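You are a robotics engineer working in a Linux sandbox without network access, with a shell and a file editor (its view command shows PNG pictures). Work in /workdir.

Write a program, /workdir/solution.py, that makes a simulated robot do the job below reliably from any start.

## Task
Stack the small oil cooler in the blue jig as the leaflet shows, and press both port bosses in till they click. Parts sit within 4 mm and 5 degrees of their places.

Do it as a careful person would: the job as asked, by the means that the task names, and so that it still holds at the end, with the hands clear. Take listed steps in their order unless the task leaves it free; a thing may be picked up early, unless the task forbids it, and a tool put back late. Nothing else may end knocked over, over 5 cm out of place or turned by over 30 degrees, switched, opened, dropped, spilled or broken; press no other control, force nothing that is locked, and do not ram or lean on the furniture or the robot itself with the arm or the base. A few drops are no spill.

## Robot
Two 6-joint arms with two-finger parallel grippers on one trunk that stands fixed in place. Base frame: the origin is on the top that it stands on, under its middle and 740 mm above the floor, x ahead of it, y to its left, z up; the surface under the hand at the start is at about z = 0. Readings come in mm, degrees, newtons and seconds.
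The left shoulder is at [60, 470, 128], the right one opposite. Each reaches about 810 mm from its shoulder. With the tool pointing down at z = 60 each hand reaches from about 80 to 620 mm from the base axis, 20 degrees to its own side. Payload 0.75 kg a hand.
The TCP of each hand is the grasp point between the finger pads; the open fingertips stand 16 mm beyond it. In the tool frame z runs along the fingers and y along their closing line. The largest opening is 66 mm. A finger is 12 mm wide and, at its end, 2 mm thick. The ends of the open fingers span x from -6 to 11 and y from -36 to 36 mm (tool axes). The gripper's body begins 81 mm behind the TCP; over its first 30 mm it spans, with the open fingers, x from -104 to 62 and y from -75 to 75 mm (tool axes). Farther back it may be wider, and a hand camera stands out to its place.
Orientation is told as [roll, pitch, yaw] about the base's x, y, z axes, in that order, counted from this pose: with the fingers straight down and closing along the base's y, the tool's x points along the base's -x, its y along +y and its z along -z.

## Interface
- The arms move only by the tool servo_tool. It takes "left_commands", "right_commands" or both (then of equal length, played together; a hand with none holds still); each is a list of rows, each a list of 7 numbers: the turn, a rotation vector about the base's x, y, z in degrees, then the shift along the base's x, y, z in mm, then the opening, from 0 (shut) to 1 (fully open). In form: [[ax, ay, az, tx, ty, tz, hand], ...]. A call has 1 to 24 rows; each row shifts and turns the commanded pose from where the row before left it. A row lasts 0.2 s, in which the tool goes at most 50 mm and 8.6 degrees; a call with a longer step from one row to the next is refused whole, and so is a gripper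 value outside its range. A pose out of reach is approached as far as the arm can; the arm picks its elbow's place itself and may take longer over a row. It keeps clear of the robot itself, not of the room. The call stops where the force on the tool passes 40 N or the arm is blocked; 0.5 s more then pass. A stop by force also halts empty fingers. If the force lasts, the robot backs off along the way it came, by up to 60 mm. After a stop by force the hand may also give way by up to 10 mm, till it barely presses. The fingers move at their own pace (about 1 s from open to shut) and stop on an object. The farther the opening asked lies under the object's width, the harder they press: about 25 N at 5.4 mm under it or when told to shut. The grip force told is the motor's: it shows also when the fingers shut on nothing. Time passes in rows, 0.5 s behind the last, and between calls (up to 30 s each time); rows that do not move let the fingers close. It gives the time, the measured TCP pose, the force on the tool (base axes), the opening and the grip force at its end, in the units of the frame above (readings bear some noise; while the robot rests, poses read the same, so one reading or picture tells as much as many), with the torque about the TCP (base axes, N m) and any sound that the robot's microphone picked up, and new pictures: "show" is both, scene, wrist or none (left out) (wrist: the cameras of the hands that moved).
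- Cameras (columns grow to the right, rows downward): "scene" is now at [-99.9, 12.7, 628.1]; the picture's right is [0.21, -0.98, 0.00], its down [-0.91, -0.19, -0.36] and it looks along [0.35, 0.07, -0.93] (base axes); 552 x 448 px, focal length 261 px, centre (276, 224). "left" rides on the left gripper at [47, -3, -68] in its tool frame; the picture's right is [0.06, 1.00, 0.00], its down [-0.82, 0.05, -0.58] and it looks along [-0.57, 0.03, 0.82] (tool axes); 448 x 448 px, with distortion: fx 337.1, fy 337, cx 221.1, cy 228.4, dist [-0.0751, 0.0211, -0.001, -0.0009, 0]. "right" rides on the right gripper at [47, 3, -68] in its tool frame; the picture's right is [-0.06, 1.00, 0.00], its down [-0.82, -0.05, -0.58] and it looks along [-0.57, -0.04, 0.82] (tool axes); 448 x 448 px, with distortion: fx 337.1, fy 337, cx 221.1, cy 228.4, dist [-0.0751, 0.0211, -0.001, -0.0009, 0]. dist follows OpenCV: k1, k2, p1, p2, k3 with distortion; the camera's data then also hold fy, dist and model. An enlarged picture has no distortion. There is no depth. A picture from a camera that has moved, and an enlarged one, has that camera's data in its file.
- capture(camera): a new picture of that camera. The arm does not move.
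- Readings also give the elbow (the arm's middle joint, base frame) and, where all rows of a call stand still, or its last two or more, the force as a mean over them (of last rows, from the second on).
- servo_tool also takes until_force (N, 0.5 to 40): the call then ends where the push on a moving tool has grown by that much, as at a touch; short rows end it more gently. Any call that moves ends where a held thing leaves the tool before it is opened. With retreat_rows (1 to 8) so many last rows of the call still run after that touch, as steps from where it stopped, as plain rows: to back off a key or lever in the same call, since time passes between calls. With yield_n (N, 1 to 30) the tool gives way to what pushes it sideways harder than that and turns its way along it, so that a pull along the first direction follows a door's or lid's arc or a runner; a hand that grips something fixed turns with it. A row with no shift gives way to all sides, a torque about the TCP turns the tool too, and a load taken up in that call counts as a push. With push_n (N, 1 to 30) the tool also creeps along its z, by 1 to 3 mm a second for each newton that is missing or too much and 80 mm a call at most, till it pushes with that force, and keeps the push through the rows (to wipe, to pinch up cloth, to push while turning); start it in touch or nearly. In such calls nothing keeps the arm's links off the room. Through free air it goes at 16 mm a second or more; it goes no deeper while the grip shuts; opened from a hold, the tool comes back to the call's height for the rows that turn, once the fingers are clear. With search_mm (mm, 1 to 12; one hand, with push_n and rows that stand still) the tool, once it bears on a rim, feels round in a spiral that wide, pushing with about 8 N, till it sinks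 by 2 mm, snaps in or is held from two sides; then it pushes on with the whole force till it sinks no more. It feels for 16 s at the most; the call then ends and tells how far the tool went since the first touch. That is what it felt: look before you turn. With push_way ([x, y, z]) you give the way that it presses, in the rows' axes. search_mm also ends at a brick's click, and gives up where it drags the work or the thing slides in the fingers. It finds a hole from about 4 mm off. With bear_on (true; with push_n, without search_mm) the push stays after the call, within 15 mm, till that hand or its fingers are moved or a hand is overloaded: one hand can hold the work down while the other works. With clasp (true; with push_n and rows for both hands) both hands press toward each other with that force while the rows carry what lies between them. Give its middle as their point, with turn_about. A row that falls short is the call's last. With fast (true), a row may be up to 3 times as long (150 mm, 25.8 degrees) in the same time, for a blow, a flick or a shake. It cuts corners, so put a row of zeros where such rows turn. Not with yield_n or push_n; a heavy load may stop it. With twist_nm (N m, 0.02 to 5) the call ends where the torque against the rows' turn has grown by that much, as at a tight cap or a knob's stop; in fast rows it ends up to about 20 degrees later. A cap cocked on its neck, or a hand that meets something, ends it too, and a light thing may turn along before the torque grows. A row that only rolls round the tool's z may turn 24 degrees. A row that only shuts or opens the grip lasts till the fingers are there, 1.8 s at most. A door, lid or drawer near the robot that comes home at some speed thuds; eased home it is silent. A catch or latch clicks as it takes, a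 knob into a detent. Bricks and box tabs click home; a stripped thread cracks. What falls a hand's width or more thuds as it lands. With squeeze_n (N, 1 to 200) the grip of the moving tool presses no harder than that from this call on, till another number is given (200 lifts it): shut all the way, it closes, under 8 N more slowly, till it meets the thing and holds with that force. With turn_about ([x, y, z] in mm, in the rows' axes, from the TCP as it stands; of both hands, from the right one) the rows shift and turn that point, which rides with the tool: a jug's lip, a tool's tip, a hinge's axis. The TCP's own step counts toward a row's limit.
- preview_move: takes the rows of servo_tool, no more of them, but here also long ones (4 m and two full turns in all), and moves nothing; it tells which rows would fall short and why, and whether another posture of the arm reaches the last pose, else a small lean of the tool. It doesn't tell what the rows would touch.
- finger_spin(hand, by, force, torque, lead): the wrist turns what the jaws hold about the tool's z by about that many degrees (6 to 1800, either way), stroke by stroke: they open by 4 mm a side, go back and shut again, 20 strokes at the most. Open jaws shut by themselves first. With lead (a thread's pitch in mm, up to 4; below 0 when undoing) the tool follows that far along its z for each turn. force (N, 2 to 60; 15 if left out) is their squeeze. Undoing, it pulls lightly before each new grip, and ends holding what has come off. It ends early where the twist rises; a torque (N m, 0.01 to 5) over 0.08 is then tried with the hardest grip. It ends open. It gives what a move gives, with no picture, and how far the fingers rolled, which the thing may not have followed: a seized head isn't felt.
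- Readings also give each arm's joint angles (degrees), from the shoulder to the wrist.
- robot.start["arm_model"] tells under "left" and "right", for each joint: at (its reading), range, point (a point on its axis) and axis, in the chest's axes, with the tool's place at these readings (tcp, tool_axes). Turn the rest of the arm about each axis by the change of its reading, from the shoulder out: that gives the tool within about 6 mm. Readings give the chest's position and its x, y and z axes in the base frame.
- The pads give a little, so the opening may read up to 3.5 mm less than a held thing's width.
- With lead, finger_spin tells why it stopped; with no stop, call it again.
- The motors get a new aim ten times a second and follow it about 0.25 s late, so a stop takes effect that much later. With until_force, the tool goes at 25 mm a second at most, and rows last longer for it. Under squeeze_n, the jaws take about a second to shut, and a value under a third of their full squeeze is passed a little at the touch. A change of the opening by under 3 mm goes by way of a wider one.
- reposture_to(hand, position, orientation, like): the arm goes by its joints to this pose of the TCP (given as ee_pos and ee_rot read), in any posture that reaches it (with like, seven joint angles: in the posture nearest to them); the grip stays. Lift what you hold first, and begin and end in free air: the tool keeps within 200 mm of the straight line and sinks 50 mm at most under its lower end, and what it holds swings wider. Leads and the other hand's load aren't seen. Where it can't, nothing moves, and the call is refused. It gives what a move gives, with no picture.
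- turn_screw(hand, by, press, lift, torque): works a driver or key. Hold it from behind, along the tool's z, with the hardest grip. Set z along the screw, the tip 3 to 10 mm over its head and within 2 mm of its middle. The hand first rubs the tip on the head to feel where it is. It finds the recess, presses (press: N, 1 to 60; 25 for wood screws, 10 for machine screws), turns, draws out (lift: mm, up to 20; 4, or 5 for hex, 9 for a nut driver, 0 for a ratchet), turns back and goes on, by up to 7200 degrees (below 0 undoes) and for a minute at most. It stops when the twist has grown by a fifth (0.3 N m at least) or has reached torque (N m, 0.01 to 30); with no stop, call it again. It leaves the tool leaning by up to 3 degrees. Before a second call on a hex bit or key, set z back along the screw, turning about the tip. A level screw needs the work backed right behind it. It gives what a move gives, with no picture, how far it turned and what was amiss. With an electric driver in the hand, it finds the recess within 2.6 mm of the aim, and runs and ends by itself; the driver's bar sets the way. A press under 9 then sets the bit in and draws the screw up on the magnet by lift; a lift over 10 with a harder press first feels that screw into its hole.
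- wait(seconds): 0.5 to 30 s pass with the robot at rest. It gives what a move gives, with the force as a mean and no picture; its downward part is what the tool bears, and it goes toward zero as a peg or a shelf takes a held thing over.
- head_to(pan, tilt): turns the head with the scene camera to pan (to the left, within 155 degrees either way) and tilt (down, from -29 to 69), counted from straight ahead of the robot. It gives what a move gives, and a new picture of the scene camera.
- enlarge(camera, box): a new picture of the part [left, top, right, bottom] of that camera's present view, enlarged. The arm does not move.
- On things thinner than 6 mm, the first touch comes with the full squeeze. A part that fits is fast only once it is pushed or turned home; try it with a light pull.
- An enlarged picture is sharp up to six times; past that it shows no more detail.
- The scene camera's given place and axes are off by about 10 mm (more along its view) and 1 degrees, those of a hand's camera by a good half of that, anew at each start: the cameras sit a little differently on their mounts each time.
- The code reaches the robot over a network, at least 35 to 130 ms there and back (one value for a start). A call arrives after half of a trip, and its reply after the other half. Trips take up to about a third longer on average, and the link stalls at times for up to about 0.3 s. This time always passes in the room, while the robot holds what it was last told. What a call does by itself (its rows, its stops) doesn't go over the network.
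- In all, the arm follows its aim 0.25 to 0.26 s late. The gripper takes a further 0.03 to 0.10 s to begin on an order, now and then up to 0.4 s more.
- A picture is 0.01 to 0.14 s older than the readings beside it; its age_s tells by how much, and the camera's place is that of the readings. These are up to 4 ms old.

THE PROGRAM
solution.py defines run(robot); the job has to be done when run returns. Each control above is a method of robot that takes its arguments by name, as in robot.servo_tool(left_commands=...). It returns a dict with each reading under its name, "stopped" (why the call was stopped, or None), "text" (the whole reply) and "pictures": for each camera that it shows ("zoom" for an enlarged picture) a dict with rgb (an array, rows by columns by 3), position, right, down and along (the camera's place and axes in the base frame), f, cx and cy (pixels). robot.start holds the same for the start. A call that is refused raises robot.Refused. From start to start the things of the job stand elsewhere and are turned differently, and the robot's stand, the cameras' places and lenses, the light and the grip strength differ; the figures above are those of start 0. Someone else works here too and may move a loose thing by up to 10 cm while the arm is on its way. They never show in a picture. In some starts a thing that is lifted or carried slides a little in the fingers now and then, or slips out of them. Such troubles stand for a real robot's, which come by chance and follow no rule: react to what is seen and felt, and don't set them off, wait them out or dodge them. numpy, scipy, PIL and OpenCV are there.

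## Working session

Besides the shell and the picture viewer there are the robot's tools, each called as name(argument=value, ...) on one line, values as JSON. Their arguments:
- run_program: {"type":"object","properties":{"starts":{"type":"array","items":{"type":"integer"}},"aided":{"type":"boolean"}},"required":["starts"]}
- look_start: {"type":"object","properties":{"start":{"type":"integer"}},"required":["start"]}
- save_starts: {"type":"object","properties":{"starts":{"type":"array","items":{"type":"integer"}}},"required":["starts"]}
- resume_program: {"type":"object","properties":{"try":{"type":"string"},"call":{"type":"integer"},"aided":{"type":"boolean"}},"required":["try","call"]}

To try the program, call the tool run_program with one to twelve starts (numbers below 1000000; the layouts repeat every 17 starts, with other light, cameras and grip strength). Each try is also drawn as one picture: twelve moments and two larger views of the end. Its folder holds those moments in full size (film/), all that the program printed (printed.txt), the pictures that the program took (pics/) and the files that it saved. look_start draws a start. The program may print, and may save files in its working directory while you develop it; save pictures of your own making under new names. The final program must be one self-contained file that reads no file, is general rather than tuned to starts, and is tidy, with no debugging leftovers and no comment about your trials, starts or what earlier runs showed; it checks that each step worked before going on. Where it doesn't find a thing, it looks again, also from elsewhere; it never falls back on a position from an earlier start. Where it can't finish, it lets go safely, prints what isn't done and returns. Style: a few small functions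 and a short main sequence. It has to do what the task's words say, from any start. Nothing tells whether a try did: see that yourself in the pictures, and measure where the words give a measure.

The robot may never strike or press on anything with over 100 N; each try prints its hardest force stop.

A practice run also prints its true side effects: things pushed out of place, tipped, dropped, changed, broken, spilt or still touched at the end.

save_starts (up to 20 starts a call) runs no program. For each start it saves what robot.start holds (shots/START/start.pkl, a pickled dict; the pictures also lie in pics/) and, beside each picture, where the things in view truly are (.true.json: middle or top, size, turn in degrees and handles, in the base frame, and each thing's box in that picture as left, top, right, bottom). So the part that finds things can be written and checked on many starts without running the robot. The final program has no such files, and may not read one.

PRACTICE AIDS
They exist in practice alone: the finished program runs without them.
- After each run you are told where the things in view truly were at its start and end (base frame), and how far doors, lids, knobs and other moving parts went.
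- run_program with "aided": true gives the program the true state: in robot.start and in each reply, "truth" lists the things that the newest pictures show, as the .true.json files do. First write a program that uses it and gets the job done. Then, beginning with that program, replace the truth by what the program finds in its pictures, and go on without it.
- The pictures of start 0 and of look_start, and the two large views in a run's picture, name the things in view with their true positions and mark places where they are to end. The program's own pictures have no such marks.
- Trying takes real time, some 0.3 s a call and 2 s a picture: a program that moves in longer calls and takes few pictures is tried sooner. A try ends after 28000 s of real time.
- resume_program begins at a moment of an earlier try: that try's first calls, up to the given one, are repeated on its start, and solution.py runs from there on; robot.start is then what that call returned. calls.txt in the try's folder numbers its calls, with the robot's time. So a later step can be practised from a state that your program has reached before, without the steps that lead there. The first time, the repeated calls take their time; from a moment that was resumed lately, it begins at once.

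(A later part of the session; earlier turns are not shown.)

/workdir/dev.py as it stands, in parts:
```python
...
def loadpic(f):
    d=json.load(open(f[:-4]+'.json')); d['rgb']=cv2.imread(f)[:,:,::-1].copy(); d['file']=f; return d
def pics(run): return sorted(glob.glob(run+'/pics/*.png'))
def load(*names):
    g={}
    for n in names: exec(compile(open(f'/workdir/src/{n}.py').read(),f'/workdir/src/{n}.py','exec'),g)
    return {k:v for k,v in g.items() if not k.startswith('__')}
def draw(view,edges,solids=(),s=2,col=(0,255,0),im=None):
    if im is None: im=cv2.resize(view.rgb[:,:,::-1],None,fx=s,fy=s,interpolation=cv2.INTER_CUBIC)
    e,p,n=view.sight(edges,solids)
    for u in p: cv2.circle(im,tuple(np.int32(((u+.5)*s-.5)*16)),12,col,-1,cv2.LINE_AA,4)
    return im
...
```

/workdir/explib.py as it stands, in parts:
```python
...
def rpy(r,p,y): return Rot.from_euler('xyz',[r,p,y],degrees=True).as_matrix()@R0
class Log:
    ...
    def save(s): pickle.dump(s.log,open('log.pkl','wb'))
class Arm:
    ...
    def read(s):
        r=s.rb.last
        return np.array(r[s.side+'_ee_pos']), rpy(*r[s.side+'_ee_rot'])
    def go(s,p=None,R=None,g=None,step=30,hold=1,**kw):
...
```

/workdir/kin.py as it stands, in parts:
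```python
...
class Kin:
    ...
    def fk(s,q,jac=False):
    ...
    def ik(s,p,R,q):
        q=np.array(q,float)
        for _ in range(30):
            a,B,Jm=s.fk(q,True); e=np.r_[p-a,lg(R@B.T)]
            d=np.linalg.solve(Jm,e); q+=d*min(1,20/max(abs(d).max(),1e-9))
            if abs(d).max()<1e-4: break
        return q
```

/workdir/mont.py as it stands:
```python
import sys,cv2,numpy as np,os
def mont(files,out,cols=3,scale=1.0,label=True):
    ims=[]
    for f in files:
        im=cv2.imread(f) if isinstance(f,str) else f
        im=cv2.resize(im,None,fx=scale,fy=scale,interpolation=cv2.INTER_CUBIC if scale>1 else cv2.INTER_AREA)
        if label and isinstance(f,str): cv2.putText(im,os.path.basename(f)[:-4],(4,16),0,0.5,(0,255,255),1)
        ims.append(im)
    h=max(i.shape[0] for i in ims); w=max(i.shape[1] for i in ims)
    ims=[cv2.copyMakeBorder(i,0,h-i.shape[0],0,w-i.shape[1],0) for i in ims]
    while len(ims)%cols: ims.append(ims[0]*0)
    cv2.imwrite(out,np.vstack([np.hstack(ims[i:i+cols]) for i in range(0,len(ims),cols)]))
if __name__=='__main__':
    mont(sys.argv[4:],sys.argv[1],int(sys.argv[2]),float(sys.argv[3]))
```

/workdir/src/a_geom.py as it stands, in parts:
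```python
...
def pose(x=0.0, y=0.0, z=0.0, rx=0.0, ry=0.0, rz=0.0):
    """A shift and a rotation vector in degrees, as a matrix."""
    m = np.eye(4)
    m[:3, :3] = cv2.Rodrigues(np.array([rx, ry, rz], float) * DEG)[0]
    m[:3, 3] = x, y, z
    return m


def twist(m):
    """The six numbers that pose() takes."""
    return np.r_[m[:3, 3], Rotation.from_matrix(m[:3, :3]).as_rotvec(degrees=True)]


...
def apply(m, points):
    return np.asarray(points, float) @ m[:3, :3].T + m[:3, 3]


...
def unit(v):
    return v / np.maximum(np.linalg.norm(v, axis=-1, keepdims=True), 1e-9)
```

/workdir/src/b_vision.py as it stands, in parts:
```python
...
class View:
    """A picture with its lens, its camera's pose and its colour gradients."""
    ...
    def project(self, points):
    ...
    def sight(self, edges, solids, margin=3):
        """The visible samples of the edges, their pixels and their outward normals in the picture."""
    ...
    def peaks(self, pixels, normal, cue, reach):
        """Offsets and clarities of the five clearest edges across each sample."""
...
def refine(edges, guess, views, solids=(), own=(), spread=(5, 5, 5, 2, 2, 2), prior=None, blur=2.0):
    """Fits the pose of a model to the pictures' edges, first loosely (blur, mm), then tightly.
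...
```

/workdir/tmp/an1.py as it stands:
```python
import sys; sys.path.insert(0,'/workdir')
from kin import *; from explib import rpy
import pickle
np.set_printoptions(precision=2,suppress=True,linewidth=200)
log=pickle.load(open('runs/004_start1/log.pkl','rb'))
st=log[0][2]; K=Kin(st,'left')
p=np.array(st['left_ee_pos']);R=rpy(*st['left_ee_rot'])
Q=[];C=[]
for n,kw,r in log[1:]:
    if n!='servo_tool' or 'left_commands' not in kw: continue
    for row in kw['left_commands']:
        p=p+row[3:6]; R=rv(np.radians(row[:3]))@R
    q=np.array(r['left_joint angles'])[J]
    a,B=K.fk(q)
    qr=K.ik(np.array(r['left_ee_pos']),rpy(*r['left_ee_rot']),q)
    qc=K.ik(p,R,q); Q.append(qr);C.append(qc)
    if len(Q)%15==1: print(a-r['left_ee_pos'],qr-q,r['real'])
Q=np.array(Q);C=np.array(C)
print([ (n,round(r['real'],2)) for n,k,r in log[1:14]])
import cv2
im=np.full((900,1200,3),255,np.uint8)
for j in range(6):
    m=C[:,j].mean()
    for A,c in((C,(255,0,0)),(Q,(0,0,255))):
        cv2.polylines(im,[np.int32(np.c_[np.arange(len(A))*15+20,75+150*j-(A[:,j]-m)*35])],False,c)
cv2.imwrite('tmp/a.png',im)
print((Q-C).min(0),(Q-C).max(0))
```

```bash
cd /workdir; cat > tmp/fing.py <<'EOF'
import sys; sys.path.insert(0,'/workdir')
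from dev import *
globals().update(load('a_geom','b_vision'))
from explib import rpy
from mont import mont
def ln(a,b,out,cue,n):
    a,b=np.array(a,float),np.array(b,float); t=(np.arange(n)+1)/(n+1)
    return np.c_[a+t[:,None]*(b-a),np.tile(np.r_[unit(b-a),out,cue],(n,1))]
S=dict(xn=6,xf=-6,t=1.5,sn=.3,so=.4,sf=.25,si=0,y0=0,tn=0)
def model(p,gap):
    g=type('S',(),p); E=[]; L=26
    for s in(-1,1):
        y=gap/2+g.y0
        A=(g.xn,s*y,16); B=(g.xn,s*(y+g.t),16); C=(g.xf,s*(y+g.tn),16)
        E+=[ln(B,(g.xn+g.sn*L,s*(y+g.t+g.so*L),16-L),(0,s,1),DARK,16),ln(A,B,(0,0,1),DARK,1)]
        if gap>8: E+=[ln(A,C,(0,0,1),DARK,8),ln(C,(g.xf-g.sf*L,s*(y+g.tn+g.si*L),16-L),(-1,0,0),DARK,16)]
    return np.vstack(E)
NOM={'left':pose(47,-2.7,-68.8,-28.1,-26.45,83.6),'right':pose(47,2.7,-68.8,-26.9,-28.5,90.2)}
G=[]
for run in sorted(glob.glob('runs/00[67]_*')):
    log=pickle.load(open(run+'/log.pkl','rb')); rs=[r for n,k,r in log if n=='servo_tool']
    for h in('left','right'):
        fs=[f for f in pics(run) if h in f][1:]
        vs=[(View(loadpic(f),NOM[h]),r[h+'_finger_gap']) for f,r in zip(fs,rs)]
        G.append([vs,NOM[h].copy(),h,run])
# first group by hand-picked corners
v=View(loadpic('runs/005_start1/pics/021_left.png'),NOM['left'])
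print(v.project(np.array([[6,-33,16],[-6,-33,16],[6,33,16],[-6,33,16.]])))
def fitcam(g,starts,blur):
    best=(0,)
    for d in starts:
        c=pose(*d)@g[1]; v,gap=g[0][0]; v.camera=c
        m,sh,sd=refine(model(S,gap),np.eye(4),[v],spread=[4,4,4,.5,.5,.5],blur=blur)
        if sh>best[0]: best=(sh,inv(m)@c)
    g[1]=best[1]; return best[0]
def bundle(G,bls):
  keys=list(S)
  for bl in bls:
    n=len(keys)+6*len(G); H=np.zeros((n,n)); b=np.zeros(n); tot=[]
    for gi,(vs,c,h,run) in enumerate(G):
        for v,gap in vs:
            v.camera=c; E=model(S,gap); e,px,nr=v.sight(np.c_[E,np.arange(len(E))],[]); idx=np.int32(e[:,-1])
            off,cl=v.peaks(px,nr,e[:,9:12],2.5*bl); od=cl**2*np.exp(-.5*(off/bl)**2); t=od.sum(1); o=(od*off).sum(1)/(t+1e-9); w=t/(t+.04)/bl**2
            D=lambda P:((v.project(P)-px)*nr).sum(1)*1000
            Jm=np.zeros((len(e),n))
            for i,k in enumerate(keys): Jm[:,i]=D(model({**S,k:S[k]+.001},gap)[idx,:3])
            for i in range(6): Jm[:,len(keys)+6*gi+i]=D(apply(c@inv(pose(*np.eye(6)[i]*.001))@inv(c),e[:,:3]))
            H+=Jm.T*w@Jm; b+=Jm.T*w@o; tot+=list(t/(t+.04))
        i=len(keys)+6*gi; pr=np.array([1/9]*3+[1/.16]*3); H[i:i+6,i:i+6]+=np.diag(pr); b[i:i+6]+=pr*twist(inv(c)@NOM[h])
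    H[:len(keys),:len(keys)]+=np.eye(len(keys))*.1
    d=np.linalg.solve(H,b)
    for i,k in enumerate(keys): S[k]+=d[i]
    for gi,g in enumerate(G): g[1]=g[1]@pose(*d[len(keys)+6*gi:][:6])
  print(np.mean(tot),{k:round(float(v),3) for k,v in S.items()})
st=[(x,y,0) for x in(-5,0,5) for y in(-5,0,5)]
print([round(fitcam(g,st,3),2) for g in G])
bundle(G,[14,12,10,8,6,5,4,3,2,2])
print([round(fitcam(g,st,3),2) for g in G])
bundle(G,[8,6,5,4,3,2,1.5,1.2,1,1,1])
T=np.array([np.r_[g[1][:3,3]-NOM[g[2]][:3,3],twist(g[1]@inv(NOM[g[2]]))[3:]] for g in G]); print(T[::2].mean(0),T[1::2].mean(0),T.std(0),abs(T).max(0))
mont([draw(v,model(S,gap),[],1) for g in G[:4] for v,gap in g[0]],'tmp/a.png',4)
EOF
time python3 tmp/fing.py
```

```text
[[101.73 166.87]
 [107.3  204.16]
 [338.01 179.89]
 [327.91 215.47]]
[np.float64(0.56), np.float64(0.54), np.float64(0.6), np.float64(0.54), np.float64(0.55), np.float64(0.5), np.float64(0.55), np.float64(0.59), np.float64(0.57), np.float64(0.6), np.float64(0.5), np.float64(0.46), np.float64(0.54), np.float64(0.51), np.float64(0.57), np.float64(0.55), np.float64(0.55), np.float64(0.55), np.float64(0.59), np.float64(0.49), np.float64(0.6), np.float64(0.47), np.float64(0.56), np.float64(0.48), np.float64(0.51), np.float64(0.57), np.float64(0.54), np.float64(0.55), np.float64(0.53), np.float64(0.53), np.float64(0.53), np.float64(0.45), np.float64(0.51), np.float64(0.57)]
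0.9176640229646129 {'xn': 8.005, 'xf': -1.948, 't': 1.511, 'sn': 0.199, 'so': 0.448, 'sf': 0.363, 'si': 0.102, 'y0': 0.001, 'tn': -0.047}
[np.float64(0.92), np.float64(0.91), np.float64(0.93), np.float64(0.92), np.float64(0.94), np.float64(0.9), np.float64(0.93), np.float64(0.93), np.float64(0.93), np.float64(0.93), np.float64(0.93), np.float64(0.86), np.float64(0.92), np.float64(0.88), np.float64(0.94), np.float64(0.9), np.float64(0.93), np.float64(0.91), np.float64(0.94), np.float64(0.81), np.float64(0.92), np.float64(0.87), np.float64(0.93), np.float64(0.88), np.float64(0.86), np.float64(0.92), np.float64(0.93), np.float64(0.93), np.float64(0.93), np.float64(0.92), np.float64(0.79), np.float64(0.83), np.float64(0.93), np.float64(0.92)]
0.9136015399123111 {'xn': 8.018, 'xf': -1.933, 't': 1.514, 'sn': 0.198, 'so': 0.45, 'sf': 0.363, 'si': 0.102, 'y0': -0.0, 'tn': -0.048}
[-0.94  1.03  1.    0.11 -0.01  0.06] [ 0.94 -0.11 -0.57  0.14  0.03  0.17] [4.2  3.3  6.59 0.33 0.33 0.37] [11.13 11.02 14.09  0.81  0.76  0.86]
real	0m13.843s
user	0m21.115s
sys	0m0.764s
```

View /workdir/tmp/a.png

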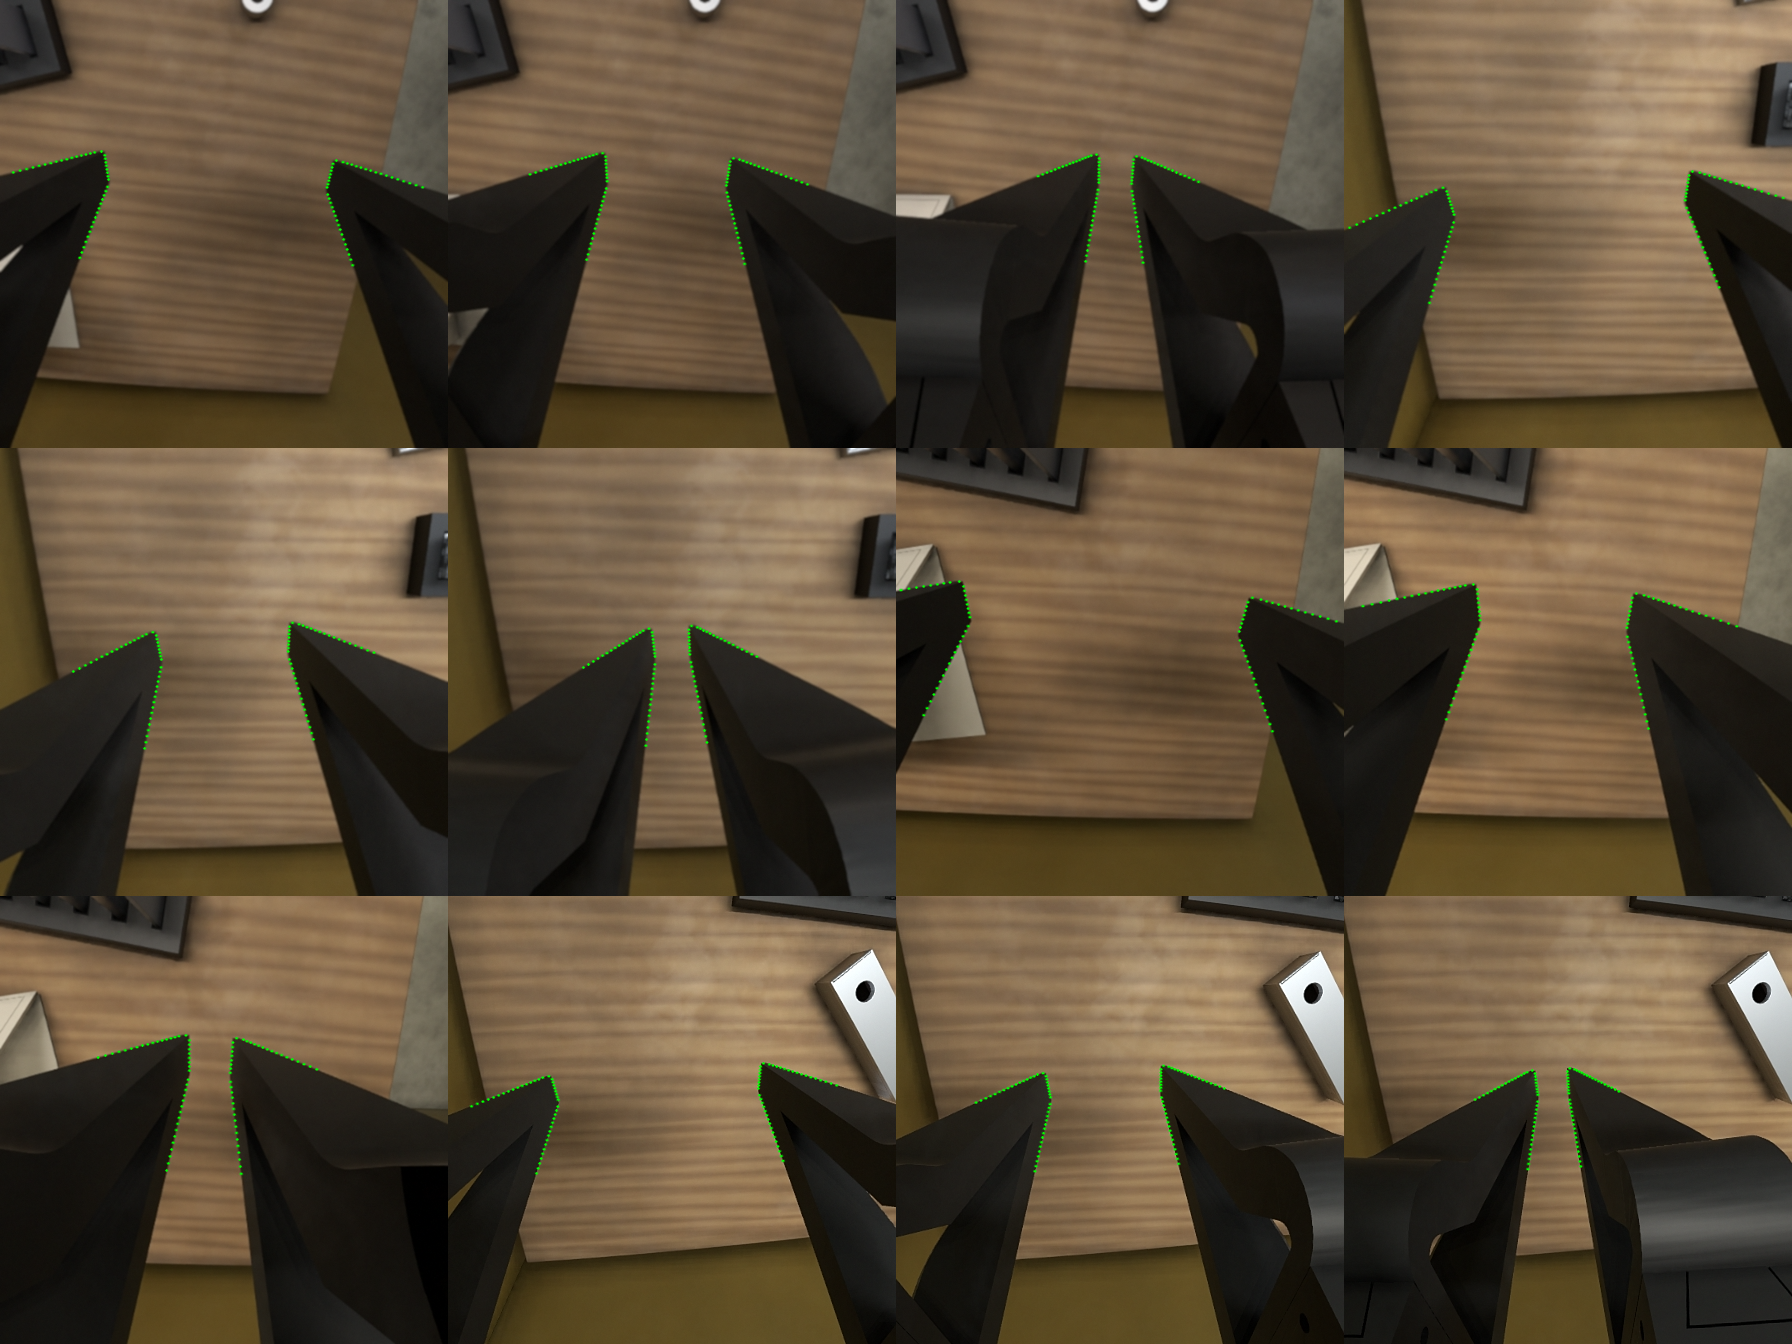

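```bash
cd /workdir; cat >> tmp/an1.py <<'EOF'
T=[]
for n,kw,r in log[1:]:
    if n!='servo_tool' or 'left_commands' not in kw: continue
    q=np.array(r['left_joint angles'])[J]; a,B,Jm=K.fk(q,True); Jm=Jm*180/np.pi
    T.append(Jm[:3].T@np.array(r['left_wrist_force'])/1000+Jm[3:].T@np.array(r['left_torque']))
T=np.array(T)
for j in range(6):
    A=np.c_[(Q-C)[:,j],np.ones(len(T))]; c=np.linalg.lstsq(A,T[:,j],rcond=None)[0]; print(j,c,(A@c-T[:,j]).std(),T[:,j].std())
EOF
python3 tmp/an1.py | tail -6
cat > solution.py <<'EOF'
import sys; sys.path.insert(0,'/workdir')
from explib import *; from kin import *
np.set_printoptions(precision=2,suppress=True,linewidth=200)
def run(robot):
    rb=Log(robot); L=Arm(rb,'left'); K=Kin(robot.start,'left'); R=Arm(rb,'right')
    R.go([320,-450,250])
    L.go([170,0,200],rpy(0,15,0)); L.go([170,0,150],rpy(0,15,0))
    q0=K.ik(L.p,L.R,np.array(rb.last['left_joint angles'])[J]); out=[]
    def to(dq,hold=1,**kw):
        p,R=K.fk(q0+dq); r=L.go(p,R,hold=hold,**kw); rec(dq)
    def rec(dq):
        r=rb.last; q=K.ik(*L.read(),q0); Jm=K.fk(q,True)[2]*180/np.pi
        out.append(np.r_[r['time'],dq,q-q0,Jm[:3].T@np.array(r['left_wrist_force'])/1000+Jm[3:].T@np.array(r['left_torque'])])
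    D=np.array([.2,.9,.4,.4,.3,.25]); sg=np.array([1,1,-1,1,1,1])
    for a in (2,-2,2,-2):
        dq=a*sg; to(dq,show='wrist')
        for k in range(2): rb.wait(seconds=1); rec(dq)
    for k in np.arange(0,2.01,.2): to(-2*sg+sg*(D+k*.8+D*min(k,1)))
    rng=np.random.default_rng(0)
    for k in range(16):
        to(rng.uniform(-1,1,6)*(D+.7),show='wrist')
    np.save('out.npy',out); rb.save()
EOF
```

```text
0 [ 0.57 -0.1 ] 0.2425892548937087 0.25083758474921153
1 [ 0.01 -0.07] 0.7108814069024254 0.7108856656144197
2 [ 2.6 -1.1] 0.8128295850405834 1.3023761735437747
3 [-0.42 -0.12] 0.10916741769428276 0.1105794345688435
4 [-2.79 -0.79] 0.5833762341079664 0.7615512044978988
5 [ 0.08 -0.02] 0.021483886032808052 0.02343957419584293
```

run_program(starts=[1,8])

```text
start 1: the program ran to its end; ended at 53 s after 42 calls; force stops 0; side effects: none; picture: runs/008_start1/film.png
truly, at the start (base frame, mm): lower tank middle [185.0, 330.0, 15.0], turned 83.0 degrees; flat tube middle [315.0, 312.0, 64.0], turned -97.0 degrees; flat tube middle [311.0, 282.0, 64.0], turned -97.0 degrees; flat tube middle [308.0, 252.0, 64.0], turned -97.0 degrees; flat tube middle [304.0, 223.0, 64.0], turned -97.0 degrees; flat tube middle [301.0, 193.0, 64.0], turned -97.0 degrees; flat tube middle [298.0, 163.0, 64.0], turned -97.0 degrees; side plate middle [318.0, 340.0, 64.0], turned -97.0 degrees; side plate middle [294.0, 131.0, 64.0], turned -97.0 degrees; fin strip middle [312.0, -209.0, 46.0], turned -92.0 degrees; fin strip middle [311.0, -239.0, 46.0], turned -92.0 degrees; fin strip middle [310.0, -269.0, 46.0], turned -92.0 degrees; fin strip middle [308.0, -299.0, 46.0], turned -92.0 degrees; fin strip middle [307.0, -329.0, 46.0], turned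 -92.0 degrees; fin strip middle [306.0, -359.0, 46.0], turned -92.0 degrees; fin strip middle [305.0, -389.0, 46.0], turned -92.0 degrees
truly, at the end (base frame, mm): lower tank middle [185.0, 330.0, 15.0], turned 83.0 degrees; flat tube middle [315.0, 312.0, 64.0], turned -97.0 degrees; flat tube middle [311.0, 282.0, 64.0], turned -97.0 degrees; flat tube middle [308.0, 252.0, 64.0], turned -97.0 degrees; flat tube middle [304.0, 223.0, 64.0], turned -97.0 degrees; flat tube middle [301.0, 193.0, 64.0], turned -97.0 degrees; flat tube middle [298.0, 163.0, 64.0], turned -97.0 degrees; side plate middle [318.0, 340.0, 64.0], turned -97.0 degrees; side plate middle [294.0, 131.0, 64.0], turned -97.0 degrees; fin strip middle [312.0, -209.0, 46.0], turned -92.0 degrees; fin strip middle [311.0, -239.0, 46.0], turned -92.0 degrees; fin strip middle [310.0, -269.0, 46.0], turned -92.0 degrees; fin strip middle [308.0, -299.0, 46.0], turned -92.0 degrees; fin strip middle [307.0, -329.0, 46.0], turned -92.0 degrees; fin strip middle [306.0, -359.0, 46.0], turned -92.0 degrees; fin strip middle [305.0, -389.0, 46.0], turned -92.0 degrees

start 8: the program ran to its end; ended at 50 s after 42 calls; force stops 0; side effects: none; picture: runs/008_start8/film.png
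truly, at the start (base frame, mm): lower tank middle [82.0, 213.0, 15.0], turned -21.0 degrees; flat tube middle [304.0, 291.0, 64.0], turned -92.0 degrees; flat tube middle [303.0, 261.0, 64.0], turned -92.0 degrees; flat tube middle [302.0, 231.0, 64.0], turned -92.0 degrees; flat tube middle [301.0, 202.0, 64.0], turned -92.0 degrees; flat tube middle [299.0, 172.0, 64.0], turned -92.0 degrees; flat tube middle [298.0, 142.0, 64.0], turned -92.0 degrees; side plate middle [305.0, 319.0, 64.0], turned -92.0 degrees; side plate middle [297.0, 110.0, 64.0], turned -92.0 degrees; fin strip middle [317.0, -162.0, 46.0], turned -93.0 degrees; fin strip middle [316.0, -192.0, 46.0], turned -93.0 degrees; fin strip middle [314.0, -222.0, 46.0], turned -93.0 degrees; fin strip middle [313.0, -252.0, 46.0], turned -93.0 degrees; fin strip middle [311.0, -282.0, 46.0], turned -93.0 degrees; fin strip middle [310.0, -312.0, 46.0], turned -93.0 degrees; fin strip middle [308.0, -342.0, 46.0], turned -93.0 degrees
truly, at the end (base frame, mm): lower tank middle [82.0, 213.0, 15.0], turned -21.0 degrees; flat tube middle [304.0, 291.0, 64.0], turned -92.0 degrees; flat tube middle [303.0, 261.0, 64.0], turned -92.0 degrees; flat tube middle [302.0, 231.0, 64.0], turned -92.0 degrees; flat tube middle [301.0, 202.0, 64.0], turned -92.0 degrees; flat tube middle [299.0, 172.0, 64.0], turned -92.0 degrees; flat tube middle [298.0, 142.0, 64.0], turned -92.0 degrees; side plate middle [305.0, 319.0, 64.0], turned -92.0 degrees; side plate middle [297.0, 110.0, 64.0], turned -92.0 degrees; fin strip middle [317.0, -162.0, 46.0], turned -93.0 degrees; fin strip middle [316.0, -192.0, 46.0], turned -93.0 degrees; fin strip middle [314.0, -222.0, 46.0], turned -93.0 degrees; fin strip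 middle [313.0, -252.0, 46.0], turned -93.0 degrees; fin strip middle [311.0, -282.0, 46.0], turned -93.0 degrees; fin strip middle [310.0, -312.0, 46.0], turned -93.0 degrees; fin strip middle [308.0, -342.0, 46.0], turned -93.0 degrees
```

```bash
cd /workdir; python3 -c "
import numpy as np
np.set_printoptions(precision=2,suppress=True,linewidth=200)
for s in(1,8):
    o=np.load(f'runs/008_start{s}/out.npy')
    E=o[:,7:13]-o[:,1:7]
    if s==1:
        for r,e in zip(o,E): print('%5.1f'%r[0],r[1:7],e,r[13:])
    else:
        for r,e in list(zip(o,E))[:12]: print('%5.1f'%r[0],e,r[13:])
    for j in range(6):
        A=np.c_[E[:,j],np.ones(len(o))]; c=np.linalg.lstsq(A,o[:,13+j],rcond=None)[0]; print(j,c,(A@c-o[:,13+j]).std()/c[0])
"
```

```text
  7.8 [ 2.  2. -2.  2.  2.  2.] [-0.02 -0.58  1.02 -0.77 -0.94  0.3 ] [ 0.56  0.96  2.36 -0.17  1.47 -0.03]
  9.5 [ 2.  2. -2.  2.  2.  2.] [ 0.05 -0.49  0.78 -0.76 -0.82  0.4 ] [ 0.62  0.39  1.87 -0.03  1.33  0.03]
 11.3 [ 2.  2. -2.  2.  2.  2.] [ 0.08 -0.43  0.66 -0.77 -0.74  0.35] [ 0.4   0.56  1.4  -0.07  0.85 -0.  ]
 12.5 [-2. -2.  2. -2. -2. -2.] [ 0.33  1.26  0.54 -0.37 -0.55  0.54] [-0.68 -0.38 -2.42  0.02 -1.8   0.01]
 14.1 [-2. -2.  2. -2. -2. -2.] [ 0.31  1.22  0.59 -0.37 -0.57  0.52] [-0.58 -0.   -2.15 -0.   -1.74  0.01]
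 15.8 [-2. -2.  2. -2. -2. -2.] [ 0.29  1.19  0.62 -0.37 -0.55  0.5 ] [-0.27 -0.66 -2.17  0.13 -1.42  0.04]
 17.0 [ 2.  2. -2.  2.  2.  2.] [ 0.21 -0.61  1.02 -0.9  -0.82  0.52] [ 0.51  0.43  2.13 -0.15  1.6  -0.03]
 18.6 [ 2.  2. -2.  2.  2.  2.] [ 0.23 -0.55  0.89 -0.9  -0.72  0.46] [ 0.27  0.58  1.85 -0.18  1.22 -0.02]
 20.2 [ 2.  2. -2.  2.  2.  2.] [ 0.24 -0.48  0.76 -0.9  -0.66  0.49] [ 0.33  0.62  1.81 -0.17  1.22 -0.02]
 21.4 [-2. -2.  2. -2. -2. -2.] [ 0.51  1.94 -0.86 -0.43  0.32  0.77] [-0.13 -0.06 -2.19  0.19 -1.79  0.02]
 23.1 [-2. -2.  2. -2. -2. -2.] [ 0.48  1.91 -0.85 -0.44  0.34  0.75] [-0.08 -0.1  -1.89  0.21 -1.52  0.02]
 24.7 [-2. -2.  2. -2. -2. -2.] [ 0.46  1.79 -0.68 -0.4   0.21  0.72] [-0.2  -0.2  -1.82  0.14 -1.4   0.01]
 25.7 [-1.8  -1.1   1.6  -1.6  -1.7  -1.75] [ 0.22  0.91 -0.21 -0.4  -0.13  0.4 ] [ 0.26  0.13 -0.5   0.12 -0.58  0.  ]
 26.7 [-1.6  -0.76  1.36 -1.36 -1.48 -1.54] [ 0.05  0.54  0.06 -0.66 -0.28  0.32] [-0.22  0.28 -0.2  -0.07 -0.34 -0.04]
 27.8 [-1.4  -0.42  1.12 -1.12 -1.26 -1.33] [ 0.05  0.24  0.25 -0.55 -0.29  0.31] [ 0.01  0.28  0.42 -0.1   0.12 -0.02]
 28.8 [-1.2  -0.08  0.88 -0.88 -1.04 -1.12] [ 0.04 -0.17  0.6  -0.68 -0.56  0.27] [ 0.21  0.27  1.11 -0.11  0.72 -0.01]
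 29.8 [-1.    0.26  0.64 -0.64 -0.82 -0.91] [ 0.13 -0.48  0.8  -0.8  -0.81  0.35] [-0.11 -0.65 -0.81  0.02 -0.33  0.01]
 30.8 [-0.8  0.6  0.4 -0.4 -0.6 -0.7] [ 0.02 -0.64  0.76 -0.59 -0.39  0.34] [-0.05  0.81  2.21 -0.34  1.4  -0.  ]
 31.8 [-0.64  0.76  0.24 -0.24 -0.44 -0.54] [ 0.04 -0.76  0.86 -0.75 -0.55  0.27] [-0.21 -0.73 -0.2  -0.07  0.3  -0.02]
 32.9 [-0.48  0.92  0.08 -0.08 -0.28 -0.38] [ 0.   -0.77  0.95 -0.55 -0.29  0.3 ] [ 0.49  0.58  2.18 -0.11  1.52 -0.01]
 33.9 [-0.32  1.08 -0.08  0.08 -0.12 -0.22] [ 0.04 -0.71  0.84 -0.62 -0.35  0.45] [ 0.4   0.65  1.88 -0.08  1.21  0.01]
 34.9 [-0.16  1.24 -0.24  0.24  0.04 -0.06] [ 0.19 -0.92  1.09 -0.76 -0.6   0.48] [ 0.28  0.15  1.07 -0.05  0.84  0.01]
 36.0 [ 0.   1.4 -0.4  0.4  0.2  0.1] [ 0.26 -1.01  1.1  -0.93 -0.64  0.56] [ 0.    0.39  1.55 -0.21  1.13  0.03]
 37.0 [ 0.25 -0.74 -1.01 -1.06  0.63  0.78] [ 0.02  1.14  0.48 -0.29 -0.25  0.05] [-0.12  0.83  0.41 -0.07 -0.03 -0.  ]
 38.0 [ 0.19  0.73  0.1   0.96  0.63 -0.94] [ 0.09 -0.41  0.25 -0.56 -0.33  0.19] [-0.12 -0.41 -0.77  0.01 -0.36 -0.02]
 39.1 [ 0.64 -1.49  0.51 -0.71  0.73  0.08] [-0.01  1.39  0.35 -0.4  -0.37  0.14] [-0.81  0.03 -2.02 -0.1  -1.72  0.02]
 40.1 [-0.36 -0.25 -1.04 -0.83  0.34  0.28] [ 0.32 -0.01  1.36 -0.46 -0.34  0.13] [ 0.36  0.69  1.32 -0.    0.81 -0.01]
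 41.1 [ 0.21 -0.37  1.09  1.06  0.37  0.29] [ 0.21  0.19  0.07 -0.87 -0.3   0.55] [ 0.24 -1.11 -1.79  0.25 -0.98 -0.05]
 42.2 [ 0.34 -0.36 -0.8   0.49  0.05 -0.36] [ 0.16  0.13  0.73 -0.38 -0.07  0.92] [ 0.18  0.96  1.78 -0.12  1.06  0.04]
 43.2 [-0.03  1.25  0.95 -0.31  0.14 -0.34] [ 0.48 -0.79 -0.07 -0.56 -0.16  0.74] [ 0.12 -1.36 -1.13  0.22 -0.19 -0.03]
 44.2 [ 0.17 -0.52 -0.24  0.86 -0.55  0.23] [ 0.3   0.97  0.86 -0.81 -0.34  0.14] [-0.02  1.3   1.16 -0.2   0.35  0.01]
 45.2 [-0.75  1.06  0.63 -0.57  0.75 -0.84] [ 0.23 -0.61  0.07 -0.18 -0.65  0.53] [ 0.17 -0.92 -0.84  0.21 -0.28  0.01]
 46.3 [-0.29 -1.12 -0.11  0.65 -0.54 -0.85] [ 0.05  1.56  0.45 -0.64  0.04  0.52] [-0.29  1.16  0.16 -0.22 -0.42 -0.04]
 47.3 [-0.17 -0.96 -0.9   0.18 -0.4   0.33] [ 0.07  1.32  0.63 -0.51 -0.25  0.13] [-0.4   1.06  0.81 -0.24  0.07  0.01]
 48.4 [-0.54  1.41 -0.3  -0.87  0.26  0.81] [ 0.3  -0.39 -0.39 -0.43  0.15  0.21] [ 0.27 -0.71 -0.3   0.21  0.18  0.  ]
 49.4 [-0.11  1.45 -0.   -0.16  0.24  0.94] [-0.01 -0.42 -0.28 -0.63 -0.13  0.21] [-0.07 -1.07 -0.77  0.03  0.03 -0.01]
 50.4 [ 0.81 -0.13  0.57 -0.01  0.06  0.54] [ 0.11  1.21 -0.67 -0.65  0.05  0.67] [-0.42  0.19 -1.36 -0.08 -1.34  0.02]
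 51.5 [-0.15  0.75  0.46  0.95 -0.77  0.44] [ 0.46  0.29 -0.28 -0.75  0.27  0.81] [ 0.09 -0.62 -0.02  0.02  0.41  0.01]
 52.5 [ 0.77  1.5  -1.07  0.8   0.96  0.87] [ 0.09 -0.47  0.56 -0.52 -0.38  0.32] [ 0.35  0.86  2.33 -0.16  1.47  0.01]
0 [-0.17  0.07] -1.9404479608905716
1 [0.06 0.12] 11.134888634288389
2 [ 1.79 -0.56] 0.6401557213684052
3 [0.31 0.15] 0.4215714074346201
4 [-1.45 -0.42] -0.6608195622696834
5 [ 0.02 -0.01] 0.9086760725323282
  7.3 [ 0.12 -0.53  0.52 -0.62 -0.26  0.45] [ 0.42  0.69  2.24 -0.18  1.51 -0.01]
  8.8 [ 0.15 -0.48  0.41 -0.62 -0.22  0.5 ] [ 0.13  0.15  1.39 -0.22  1.08 -0.01]
 10.4 [ 0.15 -0.55  0.5  -0.59 -0.34  0.5 ] [ 0.26  0.13  1.42 -0.13  1.11 -0.02]
 11.8 [ 0.38  1.69 -0.14 -0.46  0.2   0.54] [-0.29 -0.24 -2.48  0.16 -1.91 -0.  ]
 13.4 [ 0.36  1.64 -0.05 -0.42  0.07  0.51] [-0.45 -0.05 -1.7   0.05 -1.42  0.  ]
 14.9 [ 0.34  1.6  -0.04 -0.42  0.1   0.5 ] [ 0.02 -0.32 -1.7   0.21 -1.25  0.01]
 16.1 [ 0.08 -0.76  0.82 -0.65 -0.27  0.2 ] [ 0.27  0.66  2.41 -0.27  1.67  0.01]
 17.7 [ 0.1  -0.68  0.7  -0.65 -0.24  0.23] [ 0.01  0.55  2.2  -0.32  1.57 -0.01]
 19.2 [ 0.12 -0.62  0.54 -0.66 -0.13  0.18] [ 0.54  0.49  1.9  -0.11  1.34 -0.02]
 20.4 [ 0.46  1.63  0.07 -0.36  0.09  0.98] [-0.64 -0.23 -2.04  0.02 -1.57 -0.02]
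 22.0 [ 0.47  1.56  0.11 -0.45  0.08  1.  ] [ 0.04  0.19 -1.51  0.22 -1.34  0.  ]
 23.6 [ 0.45  1.47  0.23 -0.42 -0.03  0.97] [-0.29  0.24 -1.42  0.08 -1.28 -0.01]
0 [-0.81  0.15] -0.3850465323313052
1 [0.07 0.19] 9.434985904578085
2 [ 2.73 -0.98] 0.4299807054761768
3 [0.28 0.08] 0.5015553509873185
4 [-1.09 -0.07] -0.9925437640276336
5 [ 0.01 -0.01] 1.0916613196524645
```

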